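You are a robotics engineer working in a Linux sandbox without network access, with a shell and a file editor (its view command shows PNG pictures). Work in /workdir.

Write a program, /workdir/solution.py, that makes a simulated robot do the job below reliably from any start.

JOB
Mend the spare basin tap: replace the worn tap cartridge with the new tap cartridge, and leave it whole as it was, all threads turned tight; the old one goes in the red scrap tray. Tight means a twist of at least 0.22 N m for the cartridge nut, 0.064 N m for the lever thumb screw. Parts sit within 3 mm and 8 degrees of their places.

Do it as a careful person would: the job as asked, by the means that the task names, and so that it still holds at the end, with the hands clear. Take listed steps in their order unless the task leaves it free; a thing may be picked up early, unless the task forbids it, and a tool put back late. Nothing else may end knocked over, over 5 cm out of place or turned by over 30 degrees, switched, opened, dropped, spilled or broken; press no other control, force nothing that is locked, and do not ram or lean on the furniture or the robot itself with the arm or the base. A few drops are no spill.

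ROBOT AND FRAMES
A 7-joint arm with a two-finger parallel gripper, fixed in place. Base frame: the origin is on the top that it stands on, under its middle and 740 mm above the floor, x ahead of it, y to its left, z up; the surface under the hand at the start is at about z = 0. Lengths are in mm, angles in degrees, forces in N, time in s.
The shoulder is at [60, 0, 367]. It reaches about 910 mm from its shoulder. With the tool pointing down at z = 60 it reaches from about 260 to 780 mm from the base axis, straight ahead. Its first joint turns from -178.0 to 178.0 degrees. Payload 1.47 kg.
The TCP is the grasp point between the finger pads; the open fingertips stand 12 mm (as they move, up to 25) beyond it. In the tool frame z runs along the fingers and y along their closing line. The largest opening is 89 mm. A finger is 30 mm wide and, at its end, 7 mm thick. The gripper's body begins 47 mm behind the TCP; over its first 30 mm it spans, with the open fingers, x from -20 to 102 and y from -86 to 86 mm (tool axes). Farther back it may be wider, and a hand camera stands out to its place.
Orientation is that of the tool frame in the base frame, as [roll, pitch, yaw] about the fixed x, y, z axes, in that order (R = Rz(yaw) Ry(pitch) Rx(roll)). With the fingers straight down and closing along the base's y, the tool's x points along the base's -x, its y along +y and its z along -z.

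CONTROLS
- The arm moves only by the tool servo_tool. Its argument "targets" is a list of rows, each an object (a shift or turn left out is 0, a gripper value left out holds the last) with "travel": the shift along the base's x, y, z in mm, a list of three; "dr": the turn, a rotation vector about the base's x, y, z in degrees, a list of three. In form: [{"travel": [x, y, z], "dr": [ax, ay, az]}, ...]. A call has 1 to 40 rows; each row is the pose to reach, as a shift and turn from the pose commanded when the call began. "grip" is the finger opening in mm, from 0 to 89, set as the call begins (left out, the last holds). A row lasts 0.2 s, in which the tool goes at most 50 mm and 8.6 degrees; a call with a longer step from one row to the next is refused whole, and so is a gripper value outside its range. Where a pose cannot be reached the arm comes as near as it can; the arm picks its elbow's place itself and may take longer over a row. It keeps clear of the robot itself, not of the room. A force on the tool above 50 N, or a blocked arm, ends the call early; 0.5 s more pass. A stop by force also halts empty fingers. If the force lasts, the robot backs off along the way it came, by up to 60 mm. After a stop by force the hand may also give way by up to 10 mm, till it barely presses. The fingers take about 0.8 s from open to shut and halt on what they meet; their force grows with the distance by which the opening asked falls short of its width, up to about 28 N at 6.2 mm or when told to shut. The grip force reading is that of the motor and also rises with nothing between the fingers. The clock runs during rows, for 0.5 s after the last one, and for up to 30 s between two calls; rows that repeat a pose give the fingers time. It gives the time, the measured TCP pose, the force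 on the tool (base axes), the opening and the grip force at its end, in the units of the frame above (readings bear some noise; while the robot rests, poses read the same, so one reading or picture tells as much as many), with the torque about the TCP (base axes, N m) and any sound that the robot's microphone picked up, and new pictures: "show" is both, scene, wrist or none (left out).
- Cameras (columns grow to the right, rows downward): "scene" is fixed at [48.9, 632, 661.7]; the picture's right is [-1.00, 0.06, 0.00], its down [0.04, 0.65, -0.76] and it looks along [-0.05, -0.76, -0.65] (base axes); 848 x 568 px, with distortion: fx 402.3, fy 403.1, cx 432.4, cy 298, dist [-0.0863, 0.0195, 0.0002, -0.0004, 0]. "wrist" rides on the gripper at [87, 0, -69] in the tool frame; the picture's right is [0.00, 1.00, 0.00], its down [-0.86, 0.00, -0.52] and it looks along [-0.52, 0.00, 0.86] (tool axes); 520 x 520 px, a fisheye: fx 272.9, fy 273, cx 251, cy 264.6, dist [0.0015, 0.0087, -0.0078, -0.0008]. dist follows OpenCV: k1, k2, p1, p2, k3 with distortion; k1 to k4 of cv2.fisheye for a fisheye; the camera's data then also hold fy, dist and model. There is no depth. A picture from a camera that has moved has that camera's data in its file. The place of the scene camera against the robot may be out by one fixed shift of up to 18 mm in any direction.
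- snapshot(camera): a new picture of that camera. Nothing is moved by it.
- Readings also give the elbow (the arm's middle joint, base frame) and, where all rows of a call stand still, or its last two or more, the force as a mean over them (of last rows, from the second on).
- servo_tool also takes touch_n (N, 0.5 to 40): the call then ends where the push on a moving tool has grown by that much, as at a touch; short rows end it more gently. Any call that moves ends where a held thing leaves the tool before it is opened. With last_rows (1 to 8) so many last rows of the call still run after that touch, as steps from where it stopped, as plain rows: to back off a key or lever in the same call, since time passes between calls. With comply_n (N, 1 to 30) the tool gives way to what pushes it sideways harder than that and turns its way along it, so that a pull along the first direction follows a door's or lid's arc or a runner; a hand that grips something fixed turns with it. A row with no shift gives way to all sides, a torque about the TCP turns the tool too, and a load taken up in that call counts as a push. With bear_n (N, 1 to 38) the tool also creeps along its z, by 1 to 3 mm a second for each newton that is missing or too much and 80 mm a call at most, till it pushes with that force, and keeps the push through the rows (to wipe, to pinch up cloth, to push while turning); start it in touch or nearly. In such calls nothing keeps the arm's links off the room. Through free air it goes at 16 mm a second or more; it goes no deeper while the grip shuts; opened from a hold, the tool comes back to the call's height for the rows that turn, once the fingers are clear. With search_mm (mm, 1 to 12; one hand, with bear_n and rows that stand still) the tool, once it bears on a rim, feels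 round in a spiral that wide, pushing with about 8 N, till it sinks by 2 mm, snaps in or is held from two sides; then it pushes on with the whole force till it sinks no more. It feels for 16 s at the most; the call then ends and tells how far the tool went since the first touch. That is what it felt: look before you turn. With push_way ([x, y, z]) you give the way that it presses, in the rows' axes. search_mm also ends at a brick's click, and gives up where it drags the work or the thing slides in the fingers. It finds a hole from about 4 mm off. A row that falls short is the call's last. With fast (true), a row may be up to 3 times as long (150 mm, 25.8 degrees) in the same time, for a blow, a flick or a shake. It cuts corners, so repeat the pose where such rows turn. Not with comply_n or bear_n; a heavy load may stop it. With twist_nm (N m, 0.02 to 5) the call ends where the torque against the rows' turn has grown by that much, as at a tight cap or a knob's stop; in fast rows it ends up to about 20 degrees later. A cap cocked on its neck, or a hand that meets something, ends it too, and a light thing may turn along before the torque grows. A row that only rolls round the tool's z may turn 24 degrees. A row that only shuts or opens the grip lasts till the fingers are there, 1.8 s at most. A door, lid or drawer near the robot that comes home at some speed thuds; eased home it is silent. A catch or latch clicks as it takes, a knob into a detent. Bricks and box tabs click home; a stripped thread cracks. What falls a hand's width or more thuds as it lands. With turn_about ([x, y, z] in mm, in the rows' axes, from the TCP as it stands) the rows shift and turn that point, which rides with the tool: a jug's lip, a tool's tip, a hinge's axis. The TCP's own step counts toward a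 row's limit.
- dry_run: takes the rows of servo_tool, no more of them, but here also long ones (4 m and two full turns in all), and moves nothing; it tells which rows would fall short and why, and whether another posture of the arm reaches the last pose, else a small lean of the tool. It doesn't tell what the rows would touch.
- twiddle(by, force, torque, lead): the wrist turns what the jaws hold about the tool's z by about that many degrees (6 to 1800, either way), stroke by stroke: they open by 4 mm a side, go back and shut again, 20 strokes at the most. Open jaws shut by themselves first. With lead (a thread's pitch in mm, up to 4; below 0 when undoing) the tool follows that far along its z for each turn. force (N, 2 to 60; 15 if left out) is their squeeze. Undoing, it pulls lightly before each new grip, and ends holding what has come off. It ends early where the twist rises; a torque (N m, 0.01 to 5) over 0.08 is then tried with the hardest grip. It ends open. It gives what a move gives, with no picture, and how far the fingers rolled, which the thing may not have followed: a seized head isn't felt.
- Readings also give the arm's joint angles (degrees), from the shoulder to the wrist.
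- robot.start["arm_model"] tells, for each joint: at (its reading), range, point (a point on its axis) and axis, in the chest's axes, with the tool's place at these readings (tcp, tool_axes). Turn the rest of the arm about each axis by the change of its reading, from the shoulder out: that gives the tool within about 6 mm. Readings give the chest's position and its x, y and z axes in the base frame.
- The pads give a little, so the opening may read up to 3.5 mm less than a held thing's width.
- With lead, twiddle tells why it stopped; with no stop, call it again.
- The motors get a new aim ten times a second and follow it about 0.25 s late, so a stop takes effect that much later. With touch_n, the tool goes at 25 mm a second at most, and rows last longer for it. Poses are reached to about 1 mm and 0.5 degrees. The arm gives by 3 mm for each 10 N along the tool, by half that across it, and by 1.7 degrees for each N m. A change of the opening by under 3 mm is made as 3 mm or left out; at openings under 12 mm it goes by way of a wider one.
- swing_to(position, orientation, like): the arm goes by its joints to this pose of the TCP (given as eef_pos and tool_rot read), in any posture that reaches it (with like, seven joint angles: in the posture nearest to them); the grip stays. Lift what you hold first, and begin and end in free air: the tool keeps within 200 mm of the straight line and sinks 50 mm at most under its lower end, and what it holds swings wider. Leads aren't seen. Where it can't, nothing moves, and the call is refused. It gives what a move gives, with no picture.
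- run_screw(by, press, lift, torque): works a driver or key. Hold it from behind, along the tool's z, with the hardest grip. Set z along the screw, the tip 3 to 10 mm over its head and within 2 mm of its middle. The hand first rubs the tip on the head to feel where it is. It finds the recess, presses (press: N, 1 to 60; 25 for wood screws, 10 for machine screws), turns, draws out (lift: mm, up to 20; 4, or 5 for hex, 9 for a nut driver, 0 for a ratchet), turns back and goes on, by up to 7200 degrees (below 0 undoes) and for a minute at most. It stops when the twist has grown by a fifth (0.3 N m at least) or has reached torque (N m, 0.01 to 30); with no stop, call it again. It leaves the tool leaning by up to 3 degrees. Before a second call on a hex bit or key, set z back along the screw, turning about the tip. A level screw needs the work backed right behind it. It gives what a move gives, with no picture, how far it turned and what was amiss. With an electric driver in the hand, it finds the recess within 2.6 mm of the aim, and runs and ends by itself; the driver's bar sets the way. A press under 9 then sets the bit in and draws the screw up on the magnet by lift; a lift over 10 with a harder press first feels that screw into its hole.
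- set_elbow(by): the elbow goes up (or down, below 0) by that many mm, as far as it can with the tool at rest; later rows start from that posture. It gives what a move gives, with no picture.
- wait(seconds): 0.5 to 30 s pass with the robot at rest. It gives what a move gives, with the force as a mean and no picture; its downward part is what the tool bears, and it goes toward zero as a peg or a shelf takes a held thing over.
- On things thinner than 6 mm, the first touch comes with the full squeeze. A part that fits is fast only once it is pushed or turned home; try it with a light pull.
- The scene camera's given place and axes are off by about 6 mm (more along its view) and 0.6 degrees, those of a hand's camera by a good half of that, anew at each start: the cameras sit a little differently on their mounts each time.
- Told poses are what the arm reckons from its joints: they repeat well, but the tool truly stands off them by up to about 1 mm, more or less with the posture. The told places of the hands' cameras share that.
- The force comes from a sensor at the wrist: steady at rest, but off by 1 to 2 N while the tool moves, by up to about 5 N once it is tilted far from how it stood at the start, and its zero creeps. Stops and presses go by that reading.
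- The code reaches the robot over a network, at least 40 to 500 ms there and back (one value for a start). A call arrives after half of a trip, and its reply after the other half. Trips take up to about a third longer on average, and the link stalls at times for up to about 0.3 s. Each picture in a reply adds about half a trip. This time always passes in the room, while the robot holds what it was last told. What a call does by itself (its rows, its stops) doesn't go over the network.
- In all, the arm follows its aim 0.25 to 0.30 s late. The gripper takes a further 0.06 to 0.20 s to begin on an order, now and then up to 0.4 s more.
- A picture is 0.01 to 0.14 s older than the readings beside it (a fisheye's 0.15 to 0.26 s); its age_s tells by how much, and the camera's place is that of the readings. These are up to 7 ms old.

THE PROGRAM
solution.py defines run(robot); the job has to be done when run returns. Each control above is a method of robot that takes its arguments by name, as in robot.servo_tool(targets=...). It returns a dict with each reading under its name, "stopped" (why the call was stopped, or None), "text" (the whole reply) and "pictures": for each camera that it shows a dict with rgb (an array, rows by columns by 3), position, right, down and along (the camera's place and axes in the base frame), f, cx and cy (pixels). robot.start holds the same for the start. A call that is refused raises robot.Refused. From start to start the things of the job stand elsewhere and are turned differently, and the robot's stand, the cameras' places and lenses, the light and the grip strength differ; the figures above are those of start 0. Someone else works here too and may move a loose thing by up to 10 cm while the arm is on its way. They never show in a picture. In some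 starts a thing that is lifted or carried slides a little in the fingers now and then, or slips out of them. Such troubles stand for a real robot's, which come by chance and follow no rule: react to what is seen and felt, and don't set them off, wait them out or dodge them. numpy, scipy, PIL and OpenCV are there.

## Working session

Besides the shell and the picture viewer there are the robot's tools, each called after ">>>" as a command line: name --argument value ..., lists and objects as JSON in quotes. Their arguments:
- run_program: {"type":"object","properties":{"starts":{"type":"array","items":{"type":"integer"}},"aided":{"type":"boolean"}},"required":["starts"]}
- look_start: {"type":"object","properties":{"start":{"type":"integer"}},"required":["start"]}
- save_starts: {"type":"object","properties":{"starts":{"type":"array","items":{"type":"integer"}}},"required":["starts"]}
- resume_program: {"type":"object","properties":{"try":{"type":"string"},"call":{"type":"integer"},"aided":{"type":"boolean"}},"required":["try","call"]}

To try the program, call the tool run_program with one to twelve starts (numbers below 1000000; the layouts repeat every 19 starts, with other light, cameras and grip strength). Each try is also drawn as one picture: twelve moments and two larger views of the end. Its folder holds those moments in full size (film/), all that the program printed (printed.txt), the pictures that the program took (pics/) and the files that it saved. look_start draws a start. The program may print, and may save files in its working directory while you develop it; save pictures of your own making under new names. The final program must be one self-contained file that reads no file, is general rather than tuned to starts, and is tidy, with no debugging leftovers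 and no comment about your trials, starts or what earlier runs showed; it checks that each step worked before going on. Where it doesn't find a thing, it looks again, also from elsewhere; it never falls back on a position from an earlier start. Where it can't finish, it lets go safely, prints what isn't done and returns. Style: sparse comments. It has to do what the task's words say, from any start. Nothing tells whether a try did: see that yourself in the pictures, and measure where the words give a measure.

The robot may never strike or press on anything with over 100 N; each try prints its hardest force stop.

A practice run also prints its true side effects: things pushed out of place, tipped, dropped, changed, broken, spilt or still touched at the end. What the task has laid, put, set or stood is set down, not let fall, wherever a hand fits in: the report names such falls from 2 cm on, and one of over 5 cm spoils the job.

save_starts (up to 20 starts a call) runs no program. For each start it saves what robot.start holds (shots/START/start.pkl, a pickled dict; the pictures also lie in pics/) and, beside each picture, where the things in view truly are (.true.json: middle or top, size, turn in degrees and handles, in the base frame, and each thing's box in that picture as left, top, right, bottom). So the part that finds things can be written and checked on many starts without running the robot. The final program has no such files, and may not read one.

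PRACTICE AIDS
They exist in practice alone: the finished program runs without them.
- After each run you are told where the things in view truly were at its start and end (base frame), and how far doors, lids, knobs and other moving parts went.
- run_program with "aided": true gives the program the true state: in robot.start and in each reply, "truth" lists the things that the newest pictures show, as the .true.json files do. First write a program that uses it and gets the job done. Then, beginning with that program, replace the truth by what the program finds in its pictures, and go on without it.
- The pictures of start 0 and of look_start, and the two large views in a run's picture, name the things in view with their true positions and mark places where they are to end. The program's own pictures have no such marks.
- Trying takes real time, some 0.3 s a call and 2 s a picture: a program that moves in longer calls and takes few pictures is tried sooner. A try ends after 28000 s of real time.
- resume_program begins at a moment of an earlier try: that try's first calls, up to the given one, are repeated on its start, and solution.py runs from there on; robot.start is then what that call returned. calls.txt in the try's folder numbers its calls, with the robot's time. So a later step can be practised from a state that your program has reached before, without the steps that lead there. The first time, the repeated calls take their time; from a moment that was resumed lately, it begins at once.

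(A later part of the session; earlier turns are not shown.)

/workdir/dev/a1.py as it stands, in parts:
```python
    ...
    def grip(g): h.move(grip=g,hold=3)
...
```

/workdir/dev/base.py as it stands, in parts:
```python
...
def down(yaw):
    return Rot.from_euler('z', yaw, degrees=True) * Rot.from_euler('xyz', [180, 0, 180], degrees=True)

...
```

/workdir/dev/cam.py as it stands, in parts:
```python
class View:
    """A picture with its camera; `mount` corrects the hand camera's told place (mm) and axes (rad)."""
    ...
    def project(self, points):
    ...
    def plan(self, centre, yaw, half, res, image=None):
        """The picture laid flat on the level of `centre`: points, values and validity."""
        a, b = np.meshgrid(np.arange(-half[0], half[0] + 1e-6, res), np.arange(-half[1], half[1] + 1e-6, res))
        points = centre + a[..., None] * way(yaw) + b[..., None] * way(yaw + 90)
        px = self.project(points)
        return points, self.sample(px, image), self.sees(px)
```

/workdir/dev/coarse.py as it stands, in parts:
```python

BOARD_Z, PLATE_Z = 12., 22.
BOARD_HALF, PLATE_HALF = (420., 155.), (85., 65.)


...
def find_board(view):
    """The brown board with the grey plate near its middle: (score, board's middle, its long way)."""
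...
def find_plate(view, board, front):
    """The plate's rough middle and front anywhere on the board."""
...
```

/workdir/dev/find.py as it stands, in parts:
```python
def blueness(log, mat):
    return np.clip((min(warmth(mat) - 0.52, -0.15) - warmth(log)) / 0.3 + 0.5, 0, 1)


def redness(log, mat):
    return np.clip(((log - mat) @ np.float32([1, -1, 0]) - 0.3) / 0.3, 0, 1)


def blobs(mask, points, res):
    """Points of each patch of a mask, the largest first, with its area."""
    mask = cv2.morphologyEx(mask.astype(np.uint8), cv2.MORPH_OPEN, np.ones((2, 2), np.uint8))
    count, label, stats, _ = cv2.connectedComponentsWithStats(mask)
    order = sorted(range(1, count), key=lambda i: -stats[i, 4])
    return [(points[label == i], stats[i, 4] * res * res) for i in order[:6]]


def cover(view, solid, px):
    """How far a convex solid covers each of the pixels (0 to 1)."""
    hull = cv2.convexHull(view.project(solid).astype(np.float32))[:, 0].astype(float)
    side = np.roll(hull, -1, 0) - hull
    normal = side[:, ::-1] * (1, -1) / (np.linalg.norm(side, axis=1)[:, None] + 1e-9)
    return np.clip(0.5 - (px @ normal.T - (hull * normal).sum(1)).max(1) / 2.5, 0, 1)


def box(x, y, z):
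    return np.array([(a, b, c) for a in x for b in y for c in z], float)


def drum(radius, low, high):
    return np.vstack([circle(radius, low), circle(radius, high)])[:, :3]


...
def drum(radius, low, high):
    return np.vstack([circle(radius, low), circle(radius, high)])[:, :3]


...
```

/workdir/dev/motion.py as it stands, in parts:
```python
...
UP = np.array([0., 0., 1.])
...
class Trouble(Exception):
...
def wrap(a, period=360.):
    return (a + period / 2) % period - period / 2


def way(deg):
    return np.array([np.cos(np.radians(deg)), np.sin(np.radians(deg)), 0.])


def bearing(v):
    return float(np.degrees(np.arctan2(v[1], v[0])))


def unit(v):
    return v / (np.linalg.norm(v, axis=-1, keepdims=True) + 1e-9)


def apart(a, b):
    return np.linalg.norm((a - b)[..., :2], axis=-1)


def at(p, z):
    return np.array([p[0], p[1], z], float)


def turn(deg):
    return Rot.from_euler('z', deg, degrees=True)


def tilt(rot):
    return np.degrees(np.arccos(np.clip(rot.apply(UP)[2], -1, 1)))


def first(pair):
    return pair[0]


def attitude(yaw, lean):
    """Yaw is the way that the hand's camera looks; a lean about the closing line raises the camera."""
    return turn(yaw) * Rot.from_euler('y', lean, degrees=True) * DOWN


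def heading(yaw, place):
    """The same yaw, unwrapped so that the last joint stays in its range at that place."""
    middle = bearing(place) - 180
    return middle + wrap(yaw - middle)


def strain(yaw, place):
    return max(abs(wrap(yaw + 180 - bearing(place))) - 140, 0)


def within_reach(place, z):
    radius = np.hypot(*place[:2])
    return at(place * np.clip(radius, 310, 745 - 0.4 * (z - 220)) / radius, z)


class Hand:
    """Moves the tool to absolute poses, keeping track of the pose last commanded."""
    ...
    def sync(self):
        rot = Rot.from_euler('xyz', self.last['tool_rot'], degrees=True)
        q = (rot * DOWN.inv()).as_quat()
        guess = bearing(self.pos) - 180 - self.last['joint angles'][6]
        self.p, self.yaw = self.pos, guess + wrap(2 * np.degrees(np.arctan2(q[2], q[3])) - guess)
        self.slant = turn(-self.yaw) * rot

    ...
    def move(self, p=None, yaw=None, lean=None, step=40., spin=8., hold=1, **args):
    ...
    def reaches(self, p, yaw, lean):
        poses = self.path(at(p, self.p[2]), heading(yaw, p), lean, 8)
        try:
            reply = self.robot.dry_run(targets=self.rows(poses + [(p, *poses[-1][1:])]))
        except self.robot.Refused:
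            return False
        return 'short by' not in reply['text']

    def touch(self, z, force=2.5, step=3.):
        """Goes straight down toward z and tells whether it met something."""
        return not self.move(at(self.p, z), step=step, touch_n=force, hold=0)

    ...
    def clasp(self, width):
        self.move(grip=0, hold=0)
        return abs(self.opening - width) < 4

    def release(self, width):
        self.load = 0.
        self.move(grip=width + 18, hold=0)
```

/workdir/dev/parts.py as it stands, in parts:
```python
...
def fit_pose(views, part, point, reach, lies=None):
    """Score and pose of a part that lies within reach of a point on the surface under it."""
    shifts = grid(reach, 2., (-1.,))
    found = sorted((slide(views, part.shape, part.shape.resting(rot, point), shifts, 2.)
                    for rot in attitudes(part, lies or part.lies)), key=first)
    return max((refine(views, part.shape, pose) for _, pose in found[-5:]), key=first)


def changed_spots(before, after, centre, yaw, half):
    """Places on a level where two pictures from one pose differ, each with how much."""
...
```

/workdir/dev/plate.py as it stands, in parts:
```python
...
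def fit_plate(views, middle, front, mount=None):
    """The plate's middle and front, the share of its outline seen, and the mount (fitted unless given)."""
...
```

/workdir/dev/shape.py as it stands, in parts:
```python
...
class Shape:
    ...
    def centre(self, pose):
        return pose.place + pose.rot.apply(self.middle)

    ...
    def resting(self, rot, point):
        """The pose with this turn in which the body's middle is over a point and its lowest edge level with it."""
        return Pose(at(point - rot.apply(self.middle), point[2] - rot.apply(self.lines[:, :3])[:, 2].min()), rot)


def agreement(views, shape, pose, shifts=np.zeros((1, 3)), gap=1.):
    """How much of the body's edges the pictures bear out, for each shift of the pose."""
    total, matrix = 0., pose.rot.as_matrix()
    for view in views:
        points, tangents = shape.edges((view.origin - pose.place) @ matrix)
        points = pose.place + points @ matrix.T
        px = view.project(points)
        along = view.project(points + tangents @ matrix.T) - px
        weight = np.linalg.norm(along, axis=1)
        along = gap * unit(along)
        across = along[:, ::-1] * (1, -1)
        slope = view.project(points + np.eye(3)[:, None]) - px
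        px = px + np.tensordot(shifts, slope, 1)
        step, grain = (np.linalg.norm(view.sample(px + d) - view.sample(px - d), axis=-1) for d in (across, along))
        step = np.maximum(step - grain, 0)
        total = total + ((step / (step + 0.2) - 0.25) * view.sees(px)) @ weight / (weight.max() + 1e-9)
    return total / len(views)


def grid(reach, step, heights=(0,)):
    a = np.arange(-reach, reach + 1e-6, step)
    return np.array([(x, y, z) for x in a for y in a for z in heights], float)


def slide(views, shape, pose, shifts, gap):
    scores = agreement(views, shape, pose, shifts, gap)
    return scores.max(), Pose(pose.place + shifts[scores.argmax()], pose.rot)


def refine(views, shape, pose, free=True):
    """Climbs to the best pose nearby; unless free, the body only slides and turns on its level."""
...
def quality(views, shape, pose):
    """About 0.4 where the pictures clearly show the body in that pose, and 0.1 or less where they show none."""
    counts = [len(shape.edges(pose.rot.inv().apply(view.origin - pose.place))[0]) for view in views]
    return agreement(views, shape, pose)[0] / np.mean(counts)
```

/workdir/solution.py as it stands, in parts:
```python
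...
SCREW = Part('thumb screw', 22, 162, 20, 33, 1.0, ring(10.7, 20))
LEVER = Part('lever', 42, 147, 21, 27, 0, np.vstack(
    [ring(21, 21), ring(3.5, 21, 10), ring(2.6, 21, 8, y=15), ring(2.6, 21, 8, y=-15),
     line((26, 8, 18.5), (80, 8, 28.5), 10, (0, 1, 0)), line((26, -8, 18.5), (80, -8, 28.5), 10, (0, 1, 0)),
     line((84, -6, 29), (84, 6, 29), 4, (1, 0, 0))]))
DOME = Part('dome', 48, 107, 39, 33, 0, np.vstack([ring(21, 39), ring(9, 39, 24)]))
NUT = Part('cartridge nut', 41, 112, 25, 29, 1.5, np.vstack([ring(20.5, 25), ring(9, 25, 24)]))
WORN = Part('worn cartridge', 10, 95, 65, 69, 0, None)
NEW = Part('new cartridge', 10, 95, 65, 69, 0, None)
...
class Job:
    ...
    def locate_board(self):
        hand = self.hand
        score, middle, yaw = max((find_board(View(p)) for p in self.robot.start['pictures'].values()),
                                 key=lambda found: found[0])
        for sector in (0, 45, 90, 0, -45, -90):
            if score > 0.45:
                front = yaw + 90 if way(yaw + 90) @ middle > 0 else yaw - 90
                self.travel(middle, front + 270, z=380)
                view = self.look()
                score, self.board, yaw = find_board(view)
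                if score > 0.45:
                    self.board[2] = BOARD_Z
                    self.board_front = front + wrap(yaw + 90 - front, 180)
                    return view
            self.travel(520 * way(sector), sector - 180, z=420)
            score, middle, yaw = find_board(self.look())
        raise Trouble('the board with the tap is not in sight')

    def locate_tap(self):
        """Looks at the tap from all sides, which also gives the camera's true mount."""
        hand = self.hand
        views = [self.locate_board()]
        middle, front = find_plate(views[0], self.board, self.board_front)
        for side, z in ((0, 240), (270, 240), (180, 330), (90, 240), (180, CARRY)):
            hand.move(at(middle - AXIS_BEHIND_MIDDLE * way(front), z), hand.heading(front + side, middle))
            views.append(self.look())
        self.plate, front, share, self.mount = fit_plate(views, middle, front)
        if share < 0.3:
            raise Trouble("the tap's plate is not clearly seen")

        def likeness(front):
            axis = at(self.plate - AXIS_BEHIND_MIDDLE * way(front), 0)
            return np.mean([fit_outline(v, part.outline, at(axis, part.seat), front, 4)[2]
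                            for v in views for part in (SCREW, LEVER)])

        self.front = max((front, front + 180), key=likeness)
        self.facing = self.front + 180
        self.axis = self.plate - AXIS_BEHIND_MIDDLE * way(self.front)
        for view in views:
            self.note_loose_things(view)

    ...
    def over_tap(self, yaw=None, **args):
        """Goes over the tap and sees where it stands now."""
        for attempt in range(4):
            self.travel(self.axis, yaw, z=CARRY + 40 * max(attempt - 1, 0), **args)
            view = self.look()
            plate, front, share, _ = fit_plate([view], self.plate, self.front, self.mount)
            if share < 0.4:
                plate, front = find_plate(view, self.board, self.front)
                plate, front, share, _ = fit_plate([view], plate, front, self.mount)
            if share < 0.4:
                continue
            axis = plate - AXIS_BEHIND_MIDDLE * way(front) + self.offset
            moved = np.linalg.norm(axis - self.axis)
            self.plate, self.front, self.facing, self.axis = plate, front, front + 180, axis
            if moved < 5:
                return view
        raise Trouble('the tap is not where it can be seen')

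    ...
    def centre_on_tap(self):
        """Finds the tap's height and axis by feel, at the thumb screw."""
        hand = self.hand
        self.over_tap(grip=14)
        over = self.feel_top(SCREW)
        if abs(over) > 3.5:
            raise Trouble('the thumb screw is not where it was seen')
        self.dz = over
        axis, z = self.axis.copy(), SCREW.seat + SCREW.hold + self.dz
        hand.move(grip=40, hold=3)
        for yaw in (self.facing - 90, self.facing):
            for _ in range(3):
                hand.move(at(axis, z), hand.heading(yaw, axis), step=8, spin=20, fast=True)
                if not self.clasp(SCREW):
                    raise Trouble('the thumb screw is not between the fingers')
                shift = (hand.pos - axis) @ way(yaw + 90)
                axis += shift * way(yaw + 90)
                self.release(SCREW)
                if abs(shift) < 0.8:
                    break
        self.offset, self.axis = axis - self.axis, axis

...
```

```bash
cd /workdir; cat > dev/bench.py <<'E'


class Slab(namedtuple('Slab', 'middle yaw half')):
    """A level rectangle; yaw is its long way."""

    def holds(self, points, margin=0.):
        local = (points - self.middle) @ turn(self.yaw).as_matrix()
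        return (np.abs(local[..., :2]) < np.subtract(self.half, margin)).all(-1)

    def rim(self, z, radius):
        a, b = np.subtract(self.half, radius)
        local = [(x, y, 0) for x in np.linspace(-a, a, 12) for y in (-b, b)]
        local += [(x, y, 0) for x in (-a, a) for y in np.linspace(-b, b, 10)[1:-1]]
        return [(*p, radius) for p in at(self.middle, z - radius) + turn(self.yaw).apply(local)]


def hand_boxes(opening):
    """Fingertips, fingers, body, camera and wrist as boxes in the tool's axes."""
    w = opening / 2
    return np.array([[(-15, w, 0), (15, w + 8, FINGERTIP)], [(-15, -w - 8, 0), (15, -w, FINGERTIP)],
                     [(-15, w, -47), (15, w + 20, 0)], [(-15, -w - 20, -47), (15, -w, 0)],
                     [(-27, -w - 43, -85), (27, w + 43, -47)], [(20, -20, -130), (102, 20, -50)],
                     [(-58, -20, -130), (0, 20, -85)], [(-45, -55, -330), (45, 55, -85)]])


def corners(boxes):
    return np.vstack([box(*b.T) for b in boxes])


class Bench:
    """Where things are. A part in `loose` is off the tap; its pose is None while it is held or astray."""

    def __init__(self):
        self.board = self.plate = self.tray = self.axis = None
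        self.loose, self.blocked = {NEW: None}, []

    front = property(lambda self: self.plate.yaw + 90)
    facing = property(lambda self: self.plate.yaw + 270)

    def floor(self, points):
        z = np.zeros(points.shape[:-1])
        for slab, level in ((self.board, BOARD_Z), (self.plate, PLATE_Z), (self.tray, TRAY_Z)):
            z = np.where(slab.holds(points), level, z) if slab else z
        return z

    def seated(self, part):
        return Pose(at(self.axis, part.seat), turn(self.front))

    def things(self, but=None):
        """The tap and the parts as balls (x, y, z, radius)."""
        balls = [(*at(self.axis, z), 27) for z in range(35, 100, 12)]
        balls += [(*at(self.axis + r * way(self.front), 74), 16) for r in range(30, 101, 10)]
        for part in (SCREW, LEVER, DOME, NUT, WORN, NEW):
            pose = self.loose.get(part, self.seated(part))
            if pose and part is not but:
                balls += [(*(pose.place + pose.rot.apply(p)), radius) for p, radius in part.shape.balls]
        return np.array(balls)

    def room(self, places, rot, boxes, but):
        """The least gap to other things, and to the leaflet behind the board, with the TCP at each of the places."""
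        rims = self.plate.rim(PLATE_Z, 6) + (self.tray.rim(TRAY_RIM, 6) if self.tray else [])
        balls = np.vstack([self.things(but)] + rims + self.blocked)
        local = (balls[:, :3] - places[:, None]) @ rot.as_matrix()
        gaps = [(np.linalg.norm(local - np.clip(local, *b), axis=-1) - balls[:, 3]).min(1) for b in boxes]
        points = places[:, None] + rot.apply(corners(boxes))
        back = (points - self.board.middle) @ way(self.board.yaw + 90) + BOARD_HALF[1] + 20 + 0.3 * points[..., 2]
        return np.min(gaps + [back.min(1)], 0)

    def free_places(self, part, grip, lean, opening):
        """Hand places and yaws that set a held part down on the board, the best first."""
        spots = self.board.middle + turn(self.board.yaw).apply(box(range(-380, 381, 10), range(-70, 101, 10), [0]))
        spots = spots[(apart(spots, self.axis) > 135) & (np.abs(apart(spots, 0 * UP) - 540) < 200)]
        own = part.shape.points(grip)
        boxes = np.concatenate([hand_boxes(opening), [(own.min(0), own.max(0))]])
        options = []
        for swing in range(-180, 180, 30):
            yaw, rot = self.facing + swing, attitude(self.facing + swing, lean)
            places = spots - rot.apply(part.shape.centre(grip))
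            places[:, 2] = BOARD_Z - rot.apply(np.vstack([own, corners(boxes[:-1])]))[:, 2].min()
            room = self.room(places, rot, boxes, part)
            flat = (self.floor(places[:, None] + rot.apply(corners(boxes[-1:]))) == BOARD_Z).all(1)
            value = (8 * np.minimum(room, 15) + 2 * np.minimum(room, 25) - 0.3 * apart(spots, self.axis)
                     - 0.5 * np.maximum(apart(spots, 0 * UP) - 700, 0) - 1e4 * ((room < 4) | ~flat))
            best = value.argmax()
            options.append((value[best] - abs(swing) * (0.1 if lean else 1), places[best], yaw))
        return [(place, yaw) for value, place, yaw in sorted(options, key=first, reverse=True) if value > -5e3]

    def grips(self, part, pose):
        """Ways to take a part as it lies and turn it toward upright: hand place, yaw, lean, and the lean after."""
        shape, axis, lying = part.shape, pose.rot.apply(UP), tilt(pose.rot)
        radius, low, high = max(shape.walls)
        wall = pose.place + np.outer(np.arange(low + 0.5, high), axis)
        boxes, points = hand_boxes(2 * radius + 18), shape.points(pose)
        nose = pose.rot.apply((1, 0, 0)) if part is LEVER else axis
        if part is LEVER:
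            yaws = bearing(pose.rot.apply((0, 1, 0))) + np.array([90, 270])
        else:
            yaws = bearing(axis) + np.array([0, 180]) if 10 < lying < 170 else self.facing + np.arange(0, 360, 30)
        stages = () if part is WORN else (0, 57) if part is LEVER else [pitch for _, pitch in part.lies]
        options = []
        for yaw in yaws:
            signed = bearing((axis[2], axis @ way(yaw)))
            turns = {(round(wrap(s * stage - signed)), stage) for stage in stages for s in (1, -1) if stage < lying - 10}
            offsets = turn(yaw).apply(box(range(-30, 31, 2), [0], range(-10, 60, 1)))
            for lean in range(-40, 66, 5):
                rot, places = attitude(yaw, lean), wall.mean(0) + offsets
                ends = places[:, None] + rot.apply(corners(boxes))
                local = (wall - places[:, None]) @ rot.as_matrix()
                depth = np.minimum(15 - np.abs(local[..., 0]), FINGERTIP - 1 - local[..., 2])
                value = 4 * np.minimum(np.clip(depth / 5, 0, 1).sum(1), 12) - 0.3 * np.abs(local[..., 0].mean(1))
                ok = (value > 12) & ((ends[..., 2] - self.floor(ends)).min(1) > 1) & (local[..., 2].min(1) > -5)
                if not ok.any():
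                    continue
                places, value = places[ok], value[ok] + 0.2 * offsets[ok, 2]
                room = self.room(places, rot, boxes, part)
                value += 6 * np.minimum(room, 5) - 1e4 * (room < -2) - 0.2 * abs(lean) - 3 * strain(yaw, pose.place)
                value += 10 * (nose @ way(yaw) < 0) - 0.01 * abs(wrap(yaw - self.facing))
                for by, stage in turns | {(0, lying)}:
                    if not -55 <= lean + by <= 80:
                        continue
                    up = (attitude(yaw, lean + by) * rot.inv()).inv().apply(UP)
                    lowest = (points @ up).min()
                    fall = np.maximum(lowest + 1 - places @ up - (rot.apply(corners(boxes)) @ up).min(), 0)
                    sinks = shape.centre(pose) @ up - lowest - shape.middle[2]
                    allowed = (fall <= (25 if stage == 57 else 0)) & ((by == 0) | (sinks < 20))
                    worth = value + (60 + 0.3 * (lying - stage)) * (by != 0) - 0.2 * abs(lean + by) - fall - 1e4 * ~allowed
                    options.append((worth.max(), places[worth.argmax()], yaw, lean, lean + by))
        return [option[1:] for option in sorted(options, key=first, reverse=True) if option[0] > -5e3]
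E
python3 - <<'E'
s=open('/workdir/dev/coarse.py').read()
s=s.replace('''BOARD_Z, PLATE_Z = 12., 22.
BOARD_HALF, PLATE_HALF = (420., 155.), (85., 65.)
''','''BOARD_Z, PLATE_Z, TRAY_Z, TRAY_RIM = 12., 22., 16., 34.
BOARD_HALF, PLATE_HALF, TRAY_HALF = (420., 155.), (85., 65.), (55., 45.)
AXIS_BEHIND_MIDDLE = 25.
FINGERTIP = 25.2
CARRY = 220.
''')
open('/workdir/dev/coarse.py','w').write(s)
E
cat > dev/job.py <<'E'


class Job:
    def __init__(self, robot):
        self.robot, self.hand, self.bench = robot, Hand(robot), Bench()
        self.mount, self.offset = np.zeros(6), np.zeros(3)
        self.overviews, self.errors = [], {}
        self.held = None  # the part, its pose in the tool's axes, and the lean that sets it down
        self.done = []

    # Looking

    def look(self):
        return View(self.robot.snapshot(camera='wrist')['pictures']['wrist'], self.mount)

    def travel(self, place, yaw=None, z=CARRY, lean=0., **args):
        hand = self.hand
        if hand.p[2] < z - 1:
            hand.move(at(hand.p, z), hold=0)
        yaw = heading(self.bench.facing if yaw is None else yaw, place)
        if not hand.move(at(place, z), yaw, lean, step=48, **args):
            raise Trouble('the arm did not get there')

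    def look_from(self, place, yaw, z=CARRY):
        place = within_reach(place, z)
        if self.hand.p[2] < CARRY - 1:
            self.hand.move(at(self.hand.p, CARRY), hold=0)
        self.hand.move(place, bearing(place) - 180 + np.clip(wrap(yaw + 180 - bearing(place)), -160, 160), 0., step=48)
        return self.look()

    def mat(self, view):
        _, log, ok = view.plan(self.bench.board.middle, self.bench.board.yaw, (400, 140), 8)
        return np.median(log[ok], 0)

    def locate_board(self):
        score, middle, yaw = max((find_board(View(p)) for p in self.robot.start['pictures'].values()), key=first)
        for sector in (0, 45, 90, 0, -45, -90):
            if score > 0.45:
                front = yaw + 90 if way(yaw + 90) @ middle > 0 else yaw - 90
                view = self.look_from(middle, front + 270, 380)
                score, middle, yaw = find_board(view)
                if score > 0.45:
                    self.bench.board = Slab(at(middle, BOARD_Z), front - 90 + wrap(yaw + 90 - front, 180), BOARD_HALF)
                    return view
            score, middle, yaw = find_board(self.look_from(520 * way(sector), sector - 180, 420))
        raise Trouble('the board with the tap is not in sight')

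    def locate_tap(self):
        """Looks at the tap from all sides, which also gives the camera's true mount."""
        bench = self.bench
        views, self.overviews = [self.locate_board()], []
        middle, front = find_plate(views[0], bench.board.middle, bench.board.yaw + 90)
        for side, z in ((0, 240), (270, 240), (180, 330), (90, 240), (180, CARRY)):
            station = middle - AXIS_BEHIND_MIDDLE * way(front), front + side, z
            views.append(self.look_from(*station))
            self.overviews.append((station, views[-1]))
        middle, front, share, mount = fit_plate(views, middle, front)
        if share < 0.3:
            raise Trouble("the tap's plate is not clearly seen")

        def likeness(front):
            axis = middle - AXIS_BEHIND_MIDDLE * way(front)
            return sum(slide(views, part.shape, Pose(at(axis, part.seat), turn(front)), grid(4, 1), 1.5)[0]
                       for part in (SCREW, LEVER))

        self.mount, front = mount, max((front, front + 180), key=likeness)
        bench.plate, bench.axis = Slab(middle, front - 90, PLATE_HALF), middle - AXIS_BEHIND_MIDDLE * way(front)
        for view in views:
            self.note_loose_things(view)

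    def note_loose_things(self, view):
        """Takes the places of the red tray and of the blue cartridge from a picture, where it shows them."""
        bench, mat = self.bench, self.mat(view)
        points, log, ok = view.plan(at(bench.board.middle, 30), bench.board.yaw, (470, 200), 2)
        tap = cover(view, drum(27, 20, 182) + bench.axis, view.project(points).reshape(-1, 2)).reshape(ok.shape)
        ok &= (apart(points, bench.axis) > 50) & (tap < 0.5)
        for patch, area in blobs((redness(log, mat) > 0.5) & ok, points, 2)[:1]:
            (x, y), size, angle = cv2.minAreaRect(patch[:, :2].astype(np.float32))
            if area > 6000 and min(size) > 80 and 100 < max(size) < 135:
                bench.tray = Slab(np.array([x, y, 0.]), angle if size[0] > size[1] else angle + 90, TRAY_HALF)
        for patch, area in blobs((blueness(log, mat) > 0.5) & ok, points, 2)[:1]:
            if area > 250 and NEW in bench.loose and not self.hand.load:
                bench.loose[NEW] = Pose(at(patch.mean(0), BOARD_Z), turn(0))

    def over_tap(self, yaw=None, **args):
        """Goes over the tap and sees where it stands now."""
        bench = self.bench
        for attempt in range(6):
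            self.travel(bench.axis, yaw, z=CARRY + 10 * attempt, **args)
            view = self.look()
            middle, front, share, _ = fit_plate([view], bench.plate.middle, bench.front, self.mount)
            if share < 0.4:
                middle, front = find_plate(view, bench.board.middle, bench.front)
                middle, front, share, _ = fit_plate([view], middle, front, self.mount)
            if share >= 0.4:
                before, bench.plate = bench.axis, Slab(middle, front - 90, PLATE_HALF)
                bench.axis = middle - AXIS_BEHIND_MIDDLE * way(front) + self.offset
                if apart(bench.axis, before) < 4:
                    self.note_loose_things(view)
                    return view
        raise Trouble('the tap is not clearly seen')

    def sight(self, part, pose):
        """The pose of a part seen standing near the given one, from just over it, or None."""
        views = [self.look()]
        pose = refine(views, part.shape, slide(views, part.shape, pose, grid(10, 1), 1.5)[1], free=False)[1]
        leaning = part is SCREW and tilt(fit_pose(views, part, pose.place, 10, ((0, 0), (0, 30)))[1].rot) > 12
        return pose if quality(views, part.shape, pose) > 0.08 and not leaning else None

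    def inspect(self, part, point):
        """Looks from three sides at a part that lies about a point: how well it is seen, and its pose."""
        shape, z = part.shape, CARRY + 30 * (point[2] > TRAY_RIM)
        views = [self.look_from(point, bearing(point) - 180 + side, z) for side in (-120, 0, 120)]
        pose = fit_pose(views, part, point, 26)[1]
        seen = quality(views, shape, pose)
        points = shape.points(pose)
        gap = (points[:, 2] - self.bench.floor(points)).min()
        pose = Pose(pose.place - UP * gap * (gap < 6), pose.rot)
        for rest in (pitch for _, pitch in part.lies if part is not LEVER and abs(pitch - tilt(pose.rot)) < 7):
            rot = Rot.from_euler('yz', (rest, bearing(pose.rot.apply(UP))), degrees=True)
            pose = shape.resting(rot, at(shape.centre(pose), shape.points(pose)[:, 2].min()))
        return seen, pose

    def search(self, part):
        """Compares the board with how it looked at first, and gives the likely places of a part that is astray."""
        bench, views, spots = self.bench, [], []
        for station, before in self.overviews[:4]:
            views.append(self.look_from(*station))
            self.note_loose_things(views[-1])
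            balls = bench.things(part)
            level = at(bench.board.middle, BOARD_Z) + part.shape.middle
            for change, spot in changed_spots(before, views[-1], level, bench.board.yaw, (480, 220)):
                ray = unit(spot - views[-1].origin)
                if (np.linalg.norm(np.cross(ray, balls[:, :3] - spot), axis=1) > balls[:, 3] + 4).all():
                    spots.append((change, at(spot, bench.floor(spot))))
        distinct = []
        for _, spot in sorted(spots, key=first, reverse=True):
            if len(distinct) < 6 and all(apart(spot, other) > 20 for other in distinct):
                distinct.append(spot)
        found = sorted((fit_pose(views, part, spot, 20) for spot in distinct), key=first, reverse=True)
        return [at(point, bench.floor(point)) for point in (part.shape.centre(pose) for _, pose in found[:3])]

    # Feeling

    def feel_top(self, part, start=12.):
        """Lowers the fingertips onto a part on the tap and tells how far it lies over its seat."""
        hand, z = self.hand, part.seat + part.top + FINGERTIP
        hand.move(at(self.bench.axis, max(z + start, hand.p[2])), hold=0)
        hand.move(at(self.bench.axis, z + start), grip=15 if part.width < 30 else 20, hold=3)
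        return hand.pos[2] - z if hand.touch(z - 5, 2.5, 2) else -np.inf

    def centre_on_tap(self):
        """Finds the tap's height and axis by feel, at the thumb screw."""
        hand, bench = self.hand, self.bench
        self.over_tap(grip=15)
        over = self.feel_top(SCREW)
        if abs(over) > 3.5:
            raise Trouble('the thumb screw is not where it was seen')
        hand.rise += over
        hand.sync()
        hand.move(hand.p + 10 * UP, grip=40, hold=3)
        axis = bench.axis.copy()
        for yaw in (bench.facing - 90, bench.facing):
            for _ in range(3):
                hand.move(at(axis, SCREW.seat + SCREW.hold), heading(yaw, axis), step=8, spin=20, fast=True)
                if not hand.clasp(SCREW.width):
                    raise Trouble('the thumb screw is not between the fingers')
                shift = (hand.pos - axis) @ way(yaw + 90)
                axis += shift * way(yaw + 90)
                hand.release(SCREW.width)
                if abs(shift) < 0.8:
                    break
        self.offset, bench.axis = self.offset + axis - bench.axis, axis

    def find_tap(self):
        self.locate_tap()
        self.centre_on_tap()

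    # Taking and putting down

    def take_up(self, part, pose=None, lean=0.):
        """Notes that the fingers hold a part; without a pose, in the usual upright grip."""
        hand = self.hand
        pose = pose or Pose(hand.p - part.hold * UP, turn(hand.yaw + 180))
        back = attitude(hand.yaw, hand.lean).inv()
        self.held = part, Pose(back.apply(pose.place - hand.p), back * pose.rot), lean
        self.bench.loose[part], hand.load = None, hand.opening

    def lower_and_clasp(self, z, width):
        hand = self.hand
        hand.move(at(hand.p, min(z + 45, hand.p[2])), hold=0)
        if hand.touch(z, 4, 5):
            hand.move(hand.p + UP)
        if hand.p[2] > z + 5 or not hand.clasp(width):
            hand.release(width)
            raise Trouble('it is not between the fingers')

    def lift(self):
        if not self.hand.move(self.hand.p + 20 * UP, step=4, touch_n=14, hold=0):
            self.hand.release(self.hand.load)
            raise Trouble('it is stuck')

    def put_down(self, floor):
        """Lowers the held part till it touches, lets go and backs away from it."""
        hand, (part, grip, _) = self.hand, self.held
        rot, width = attitude(hand.yaw, hand.lean), hand.load
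        z = floor - rot.apply(np.vstack([part.shape.points(grip), corners(hand_boxes(width))]))[:, 2].min()
        hand.move(at(hand.p, z + 60), hold=0)
        if hand.touch(z + 14, 3, 5):
            self.bench.blocked.append((*at(hand.p, floor + 10), 35))
            raise Trouble('something is in the way')
        if not hand.touch(z - 10, 2, 2.5):
            raise Trouble('there is nothing to set it on')
        pose = part.shape.resting(rot * grip.rot, at(hand.pos + rot.apply(part.shape.centre(grip)), floor))
        hand.release(width)
        self.bench.loose[part] = pose
        hand.move(hand.p - rot.apply(UP) * (90 if abs(hand.lean) > 40 else 55), step=20)
        return pose

    def park(self):
        hand, (part, grip, lean) = self.hand, self.held
        if hand.p[2] < CARRY - 1:
            hand.move(at(hand.p, CARRY), step=15, hold=0)
        options = self.bench.free_places(part, grip, lean, hand.load + 18)
        place, yaw = next((option for option in options if not lean or hand.reaches(*option, lean)), (None, None))
        if place is None:
            raise Trouble('there is no free place for it on the board')
        self.travel(place, yaw, lean=lean)
        pose = self.put_down(BOARD_Z)
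        if tilt(pose.rot) < 10 and part.width > 10:
            pose = Pose(at(pose.place, BOARD_Z), turn(bearing(pose.rot.apply((1, 0, 0)))))
            self.travel(pose.place, self.yaw_for(part, pose), BOARD_Z + part.hold + 55)
            seen = self.sight(part, pose)
            if seen and apart(seen.place, pose.place) < 8:
                self.bench.loose[part] = seen
                if not lean:
                    self.errors.setdefault(part, turn(-hand.yaw).apply(seen.place - pose.place))

    def yaw_for(self, part, pose):
        return bearing(pose.rot.apply((-1, 0, 0))) if part is LEVER else self.hand.yaw

    def true_place(self, seen, yaw):
        """Takes off the error that showed on parts that the hand had just put down."""
        return seen - turn(yaw).apply(np.median(list(self.errors.values()) or [np.zeros(3)], 0))
E
echo
```

```text
(no output)
```

```bash
cd /workdir; ls; ls dev dev/old; cat dev/build.sh; wc -l dev/*.py dev/old/*.py
```

```text
dev
pics
runs
shots
solution.py
start0
dev:
a1.py
base.py
bench.py
build.sh
cam.py
cases.pkl
coarse.py
crop.py
dbg.py
ds.py
e1.py
e2.py
e3.py
e4.py
e5.py
e6.py
e7.py
find.py
job.py
mont.py
motion.py
old
parts.py
plate.py
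shape.py
t1.py
t10.py
t11.py
t12.py
t13.py
t2.py
t3.py
t4.py
t5.py
t6.py
t7.py
t8.py
t9.py
x1.py
x2.py
x3.py

dev/old:
a1.py
base.py
cam.py
coarse.py
crop.py
dbg.py
ds.py
e1.py
e2.py
e3.py
e4.py
e5.py
e6.py
e7.py
find.py
job.py
mont.py
motion.py
plate.py
t1.py
t2.py
t3.py
t4.py
t5.py
t6.py
t7.py
t8.py
x1.py
x2.py
x3.py
#!/bin/bash
cd /workdir
cat dev/motion.py dev/cam.py dev/coarse.py dev/plate.py dev/find.py dev/job.py "$@" > solution.py
python3 -m pyflakes solution.py 2>/dev/null || python3 -c "import ast;ast.parse(open('solution.py').read())"
    56 dev/a1.py
    41 dev/base.py
   128 dev/bench.py
    53 dev/cam.py
    59 dev/coarse.py
    16 dev/crop.py
    58 dev/dbg.py
    26 dev/ds.py
    12 dev/e1.py
    14 dev/e2.py
    21 dev/e3.py
    12 dev/e4.py
    25 dev/e5.py
    21 dev/e6.py
    26 dev/e7.py
    72 dev/find.py
   244 dev/job.py
     9 dev/mont.py
   150 dev/motion.py
    59 dev/parts.py
    41 dev/plate.py
   109 dev/shape.py
    13 dev/t1.py
    22 dev/t10.py
    29 dev/t11.py
    24 dev/t12.py
    16 dev/t13.py
    11 dev/t2.py
    29 dev/t3.py
    22 dev/t4.py
    18 dev/t5.py
    15 dev/t6.py
    31 dev/t7.py
    19 dev/t8.py
    26 dev/t9.py
    49 dev/x1.py
    75 dev/x2.py
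    10 dev/x3.py
    56 dev/old/a1.py
    41 dev/old/base.py
    53 dev/old/cam.py
    56 dev/old/coarse.py
    16 dev/old/crop.py
    58 dev/old/dbg.py
    26 dev/old/ds.py
    12 dev/old/e1.py
    14 dev/old/e2.py
    21 dev/old/e3.py
    12 dev/old/e4.py
    25 dev/old/e5.py
    21 dev/old/e6.py
    26 dev/old/e7.py
    99 dev/old/find.py
   408 dev/old/job.py
     9 dev/old/mont.py
    90 dev/old/motion.py
    41 dev/old/plate.py
    13 dev/old/t1.py
    11 dev/old/t2.py
    29 dev/old/t3.py
    22 dev/old/t4.py
    18 dev/old/t5.py
    15 dev/old/t6.py
    31 dev/old/t7.py
    19 dev/old/t8.py
    49 dev/old/x1.py
    75 dev/old/x2.py
    10 dev/old/x3.py
  3037 total
```

```bash
cd /workdir/dev; cat motion.py cam.py
```

```text
"""Replaces the cartridge of the spare basin tap. Lengths are in mm, angles in degrees."""
from collections import namedtuple
from dataclasses import dataclass

import cv2
import numpy as np
from scipy.ndimage import gaussian_filter1d
from scipy.optimize import least_squares, minimize
from scipy.spatial.transform import Rotation as Rot

UP = np.array([0., 0., 1.])
DOWN = Rot.from_euler('xyz', [180, 0, 180], degrees=True)


class Trouble(Exception):
    pass


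def wrap(a, period=360.):
    return (a + period / 2) % period - period / 2


def way(deg):
    return np.array([np.cos(np.radians(deg)), np.sin(np.radians(deg)), 0.])


def bearing(v):
    return float(np.degrees(np.arctan2(v[1], v[0])))


def unit(v):
    return v / (np.linalg.norm(v, axis=-1, keepdims=True) + 1e-9)


def apart(a, b):
    return np.linalg.norm((a - b)[..., :2], axis=-1)


def at(p, z):
    return np.array([p[0], p[1], z], float)


def turn(deg):
    return Rot.from_euler('z', deg, degrees=True)


def tilt(rot):
    return np.degrees(np.arccos(np.clip(rot.apply(UP)[2], -1, 1)))


def first(pair):
    return pair[0]


def attitude(yaw, lean):
    """Yaw is the way that the hand's camera looks; a lean about the closing line raises the camera."""
    return turn(yaw) * Rot.from_euler('y', lean, degrees=True) * DOWN


def heading(yaw, place):
    """The same yaw, unwrapped so that the last joint stays in its range at that place."""
    middle = bearing(place) - 180
    return middle + wrap(yaw - middle)


def strain(yaw, place):
    return max(abs(wrap(yaw + 180 - bearing(place))) - 140, 0)


def within_reach(place, z):
    radius = np.hypot(*place[:2])
    return at(place * np.clip(radius, 310, 745 - 0.4 * (z - 220)) / radius, z)


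class Hand:
    """Moves the tool to absolute poses, keeping track of the pose last commanded."""

    def __init__(self, robot):
        self.robot, self.last = robot, robot.start
        self.lean = self.rise = self.load = 0.
        self.sync()

    pos = property(lambda self: np.array(self.last['eef_pos'], float) - self.rise * UP)
    opening = property(lambda self: self.last['opening'])
    twist = property(lambda self: self.last['moment'][2])

    def sync(self):
        rot = Rot.from_euler('xyz', self.last['tool_rot'], degrees=True)
        q = (rot * DOWN.inv()).as_quat()
        guess = bearing(self.pos) - 180 - self.last['joint angles'][6]
        self.p, self.yaw = self.pos, guess + wrap(2 * np.degrees(np.arctan2(q[2], q[3])) - guess)
        self.slant = turn(-self.yaw) * rot

    def do(self, name, **args):
        """Makes a call and tells whether it ran to its end."""
        self.last = getattr(self.robot, name)(**args)
        self.sync()
        stopped = self.last['stopped'] or ''
        if self.load and (self.opening < self.load - 4 or 'left the tool' in stopped):
            self.load = 0.
            raise Trouble('it slipped out of the fingers')
        return not stopped and 'out of reach' not in self.last['text']

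    def path(self, p, yaw, lean, count):
        tip = (attitude(0, lean) * self.slant.inv()).as_rotvec()
        return [(self.p + f * (p - self.p), self.yaw + f * (yaw - self.yaw), Rot.from_rotvec(f * tip) * self.slant)
                for f in np.arange(1, count + 1) / count]

    def rows(self, poses):
        back = (turn(self.yaw) * self.slant).inv()
        return [{'travel': (p - self.p).tolist(), 'dr': (turn(yaw) * slant * back).as_rotvec(degrees=True).tolist()}
                for p, yaw, slant in poses]

    def move(self, p=None, yaw=None, lean=None, step=40., spin=8., hold=1, **args):
        p = self.p if p is None else p
        yaw = self.yaw if yaw is None else yaw
        self.lean = self.lean if lean is None else lean
        angle = abs(yaw - self.yaw) + np.degrees((attitude(0, self.lean) * self.slant.inv()).magnitude())
        count = int(np.ceil(max(np.linalg.norm(p - self.p) / step, angle / spin, 1)))
        poses, chunk = self.path(p, yaw, self.lean, count), min(40 - hold, int(160 * count / max(angle, 1)))
        while poses:
            now, poses = poses[:chunk], poses[chunk:]
            if not self.do('servo_tool', targets=self.rows(now + now[-1:] * (0 if poses else hold)), **args):
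                return False
            self.p, self.yaw, self.slant = now[-1]
        return True

    def reaches(self, p, yaw, lean):
        poses = self.path(at(p, self.p[2]), heading(yaw, p), lean, 8)
        try:
            reply = self.robot.dry_run(targets=self.rows(poses + [(p, *poses[-1][1:])]))
        except self.robot.Refused:
            return False
        return 'short by' not in reply['text']

    def touch(self, z, force=2.5, step=3.):
        """Goes straight down toward z and tells whether it met something."""
        return not self.move(at(self.p, z), step=step, touch_n=force, hold=0)

    def bear(self, force, turns=(0,) * 6):
        """Pushes along the fingers while giving way sideways."""
        self.do('servo_tool', targets=[{'dr': [0, 0, a]} for a in turns], bear_n=force, comply_n=1.5)

    def clasp(self, width):
        self.move(grip=0, hold=0)
        return abs(self.opening - width) < 4

    def release(self, width):
        self.load = 0.
        self.move(grip=width + 18, hold=0)


class View:
    """A picture with its camera; `mount` corrects the hand camera's told place (mm) and axes (rad)."""

    def __init__(self, pic, mount=np.zeros(6)):
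        self.pic = pic
        self.rgb = np.asarray(pic['rgb'], np.float32)
        self.log = np.log(cv2.GaussianBlur(self.rgb, (0, 0), 0.6) + 6)
        self.fisheye = pic.get('model') == 'fisheye'
        self.remount(mount)

    def remount(self, mount):
        axes = np.array([self.pic[k] for k in ('right', 'down', 'along')], float).T
        self.origin = np.asarray(self.pic['position'], float) + axes @ mount[:3]
        self.axes = axes @ Rot.from_rotvec(mount[3:]).as_matrix()

    def project(self, points):
        x, y, z = np.moveaxis((points - self.origin) @ self.axes, -1, 0)
        k = self.pic['dist']
        if self.fisheye:
            r = np.hypot(x, y) + 1e-9
            a = np.arctan2(r, z)
            s = a * np.polyval([k[3], k[2], k[1], k[0], 1], np.minimum(a, 1.3) ** 2) / r
        else:
            z = np.maximum(z, 1.)
            r2 = np.minimum((x * x + y * y) / (z * z), 2.)
            s = (1 + k[0] * r2 + k[1] * r2 * r2) / z
        return np.stack([self.pic['f'] * x * s + self.pic['cx'], self.pic['fy'] * y * s + self.pic['cy']], -1)

    def sees(self, px):
        """Inside the picture and clear of the hand."""
        x, y = px[..., 0], px[..., 1]
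        rows, cols = self.rgb.shape[:2]
        ok = (x > 1) & (y > 1) & (x < cols - 2) & (y < rows - 2)
        if self.fisheye:
            x, y = (x - self.pic['cx']) / self.pic['f'], (y - self.pic['cy']) / self.pic['fy']
            ok &= (np.hypot(x, y) < 1.04) & (y < 0.55)
        return ok

    def sample(self, px, image=None):
        flat = px.reshape(-1, 2).astype(np.float32)
        image = self.log if image is None else image
        grid = np.resize(flat, (len(flat) // 1000 + 1, 1000, 2))
        out = cv2.remap(image, grid, None, cv2.INTER_LINEAR, borderMode=cv2.BORDER_REPLICATE)
        return out.reshape(-1, *image.shape[2:])[:len(flat)].reshape(px.shape[:-1] + image.shape[2:])

    def plan(self, centre, yaw, half, res, image=None):
        """The picture laid flat on the level of `centre`: points, values and validity."""
        a, b = np.meshgrid(np.arange(-half[0], half[0] + 1e-6, res), np.arange(-half[1], half[1] + 1e-6, res))
        points = centre + a[..., None] * way(yaw) + b[..., None] * way(yaw + 90)
        px = self.project(points)
        return points, self.sample(px, image), self.sees(px)
```

```bash
cd /workdir/dev; cat coarse.py plate.py
```

```text
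BOARD_Z, PLATE_Z, TRAY_Z, TRAY_RIM = 12., 22., 16., 34.
BOARD_HALF, PLATE_HALF, TRAY_HALF = (420., 155.), (85., 65.), (55., 45.)
AXIS_BEHIND_MIDDLE = 25.
FINGERTIP = 25.2
CARRY = 220.


def brightness(log):
    return log.mean(-1)


def warmth(log):
    return log[..., 0] - log[..., 2]


def side_steps(field, ok, half, gap, cap):
    """For every pixel as a rectangle's middle: the mean outward rise of `field` over each of its sides."""
    sides = []
    for axis, reach, length in ((1, half[0], half[1]), (0, half[1], half[0])):
        both = np.roll(ok, gap, axis) & np.roll(ok, -gap, axis)
        rise = np.clip((np.roll(field, -gap, axis) - np.roll(field, gap, axis)) / cap, -1, 1) * both
        size = 2 * int(length) + 1
        rise = cv2.blur(rise.astype(np.float32), (1, size) if axis else (size, 1), borderType=cv2.BORDER_CONSTANT)
        for sign in (1, -1):
            shift = np.float32([[1, 0, -sign * reach * axis], [0, 1, -sign * reach * (1 - axis)]])
            sides.append(sign * cv2.warpAffine(rise, shift, rise.shape[::-1]))
    return np.array(sides)


def find_board(view):
    """The brown board with the grey plate near its middle: (score, board's middle, its long way)."""
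    res, span, middle = 6., 1020., np.array([250., 0., BOARD_Z + 4])
    _, log, ok = view.plan(middle, 0, (span, span), res)
    stack = np.dstack([brightness(log), warmth(log), ok]).astype(np.float32)
    c = span / res
    best = (-9., None, None)
    for yaw in np.arange(0, 180, 2.):
        flat = cv2.warpAffine(stack, cv2.getRotationMatrix2D((c, c), yaw, 1), stack.shape[:2])
        seen = flat[..., 2] > 0.99
        rim = side_steps(flat[..., 0], seen, np.divide(BOARD_HALF, res), 2, 0.4)
        plate = side_steps(flat[..., 1], seen, np.divide(PLATE_HALF, res), 2, 0.2).mean(0)
        score = 0.1 * (rim[0] + rim[1]) + 0.15 * (rim[2] + rim[3]) + 0.5 * cv2.dilate(plate, np.ones((5, 5)))
        row, col = np.unravel_index(score.argmax(), score.shape)
        if score[row, col] > best[0]:
            best = (score[row, col], middle + res * ((col - c) * way(yaw) + (row - c) * way(yaw + 90)), yaw)
    return best


def find_plate(view, board, front):
    """The plate's rough middle and front anywhere on the board."""
    res, best = 3., (-9., None, None)
    for yaw in front + np.arange(-40, 41, 4):
        points, log, ok = view.plan(at(board, PLATE_Z), yaw - 90, (330, 270), res)
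        score = side_steps(warmth(log), ok, np.divide(PLATE_HALF, res), 2, 0.2).mean(0)
        if score.max() > best[0]:
            best = (score.max(), at(points.reshape(-1, 3)[score.argmax()], 0), yaw)
    return best[1:]


def plate_edges(view, middle, front, reach):
    """Edge points of the plate near a guess: their places on the plate, pixels and normals in the picture."""
    along, across = np.linspace(-78, 78, 27), np.linspace(-58, 58, 21)
    local = np.array([(sign * PLATE_HALF[1], a, sign, 0) for sign in (1, -1) for a in along] +
                     [(a, sign * PLATE_HALF[0], 0, sign) for sign in (1, -1) for a in across])
    axes = np.array([way(front), way(front + 90)])
    points, normals = at(middle, 0) + local[:, :2] @ axes, local[:, 2:] @ axes
    points[:, 2] = np.where(((view.origin - points) * normals).sum(1) > 0, BOARD_Z, PLATE_Z)
    steps = np.arange(-reach - 3, reach + 3.01, 0.25)
    px = view.project(points[:, None] + steps[:, None] * normals[:, None])
    profile = np.mean([warmth(view.sample(px + d)) for d in ((0, 0), (1, 0), (-1, 0), (0, 1), (0, -1))], 0)
    rise = gaussian_filter1d(profile, 5, axis=1, order=1, mode='nearest')[:, 12:-12]
    k = rise.argmax(1) + 12
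    rows = np.arange(len(k))
    good = (rise.max(1) > 0.008) & view.sees(px).all(1) & (k > 12) & (k < len(steps) - 13)
    tangent = view.project(points + np.cross(UP, normals)) - view.project(points)
    normal = tangent[:, ::-1] * (1, -1) / np.linalg.norm(tangent, axis=1)[:, None]
    return np.c_[local[:, :2], points[:, 2]][good], px[rows, k][good], normal[good]


def fit_plate(views, middle, front, mount=None):
    """The plate's middle and front, the share of its outline seen, and the mount (fitted unless given)."""
    scale = np.array([2., 2., 2., .004, .004, .004])
    x = np.r_[middle[:2], front, np.zeros(6) if mount is None else []]

    def misfit(x):
        out = [x[3:]]
        for view, (local, px, normal) in zip(views, edges):
            view.remount(x[3:] * scale if mount is None else mount)
            out.append(((view.project(at(x, 0) + turn(x[2]).apply(local)) - px) * normal).sum(1))
        return np.concatenate(out)

    for reach in (14, 8, 4):
        edges = [plate_edges(view, x, x[2], reach) for view in views]
        if sum(len(e[0]) for e in edges) < 20:
            return middle, front, 0., mount
        x = least_squares(misfit, x, loss='cauchy', f_scale=reach / 6).x
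    share = (np.abs(misfit(x)[len(x) - 3:]) < 1.5).sum() / (96 * len(views))
    return at(x, 0), x[2], share, x[3:] * scale if mount is None else mount
```

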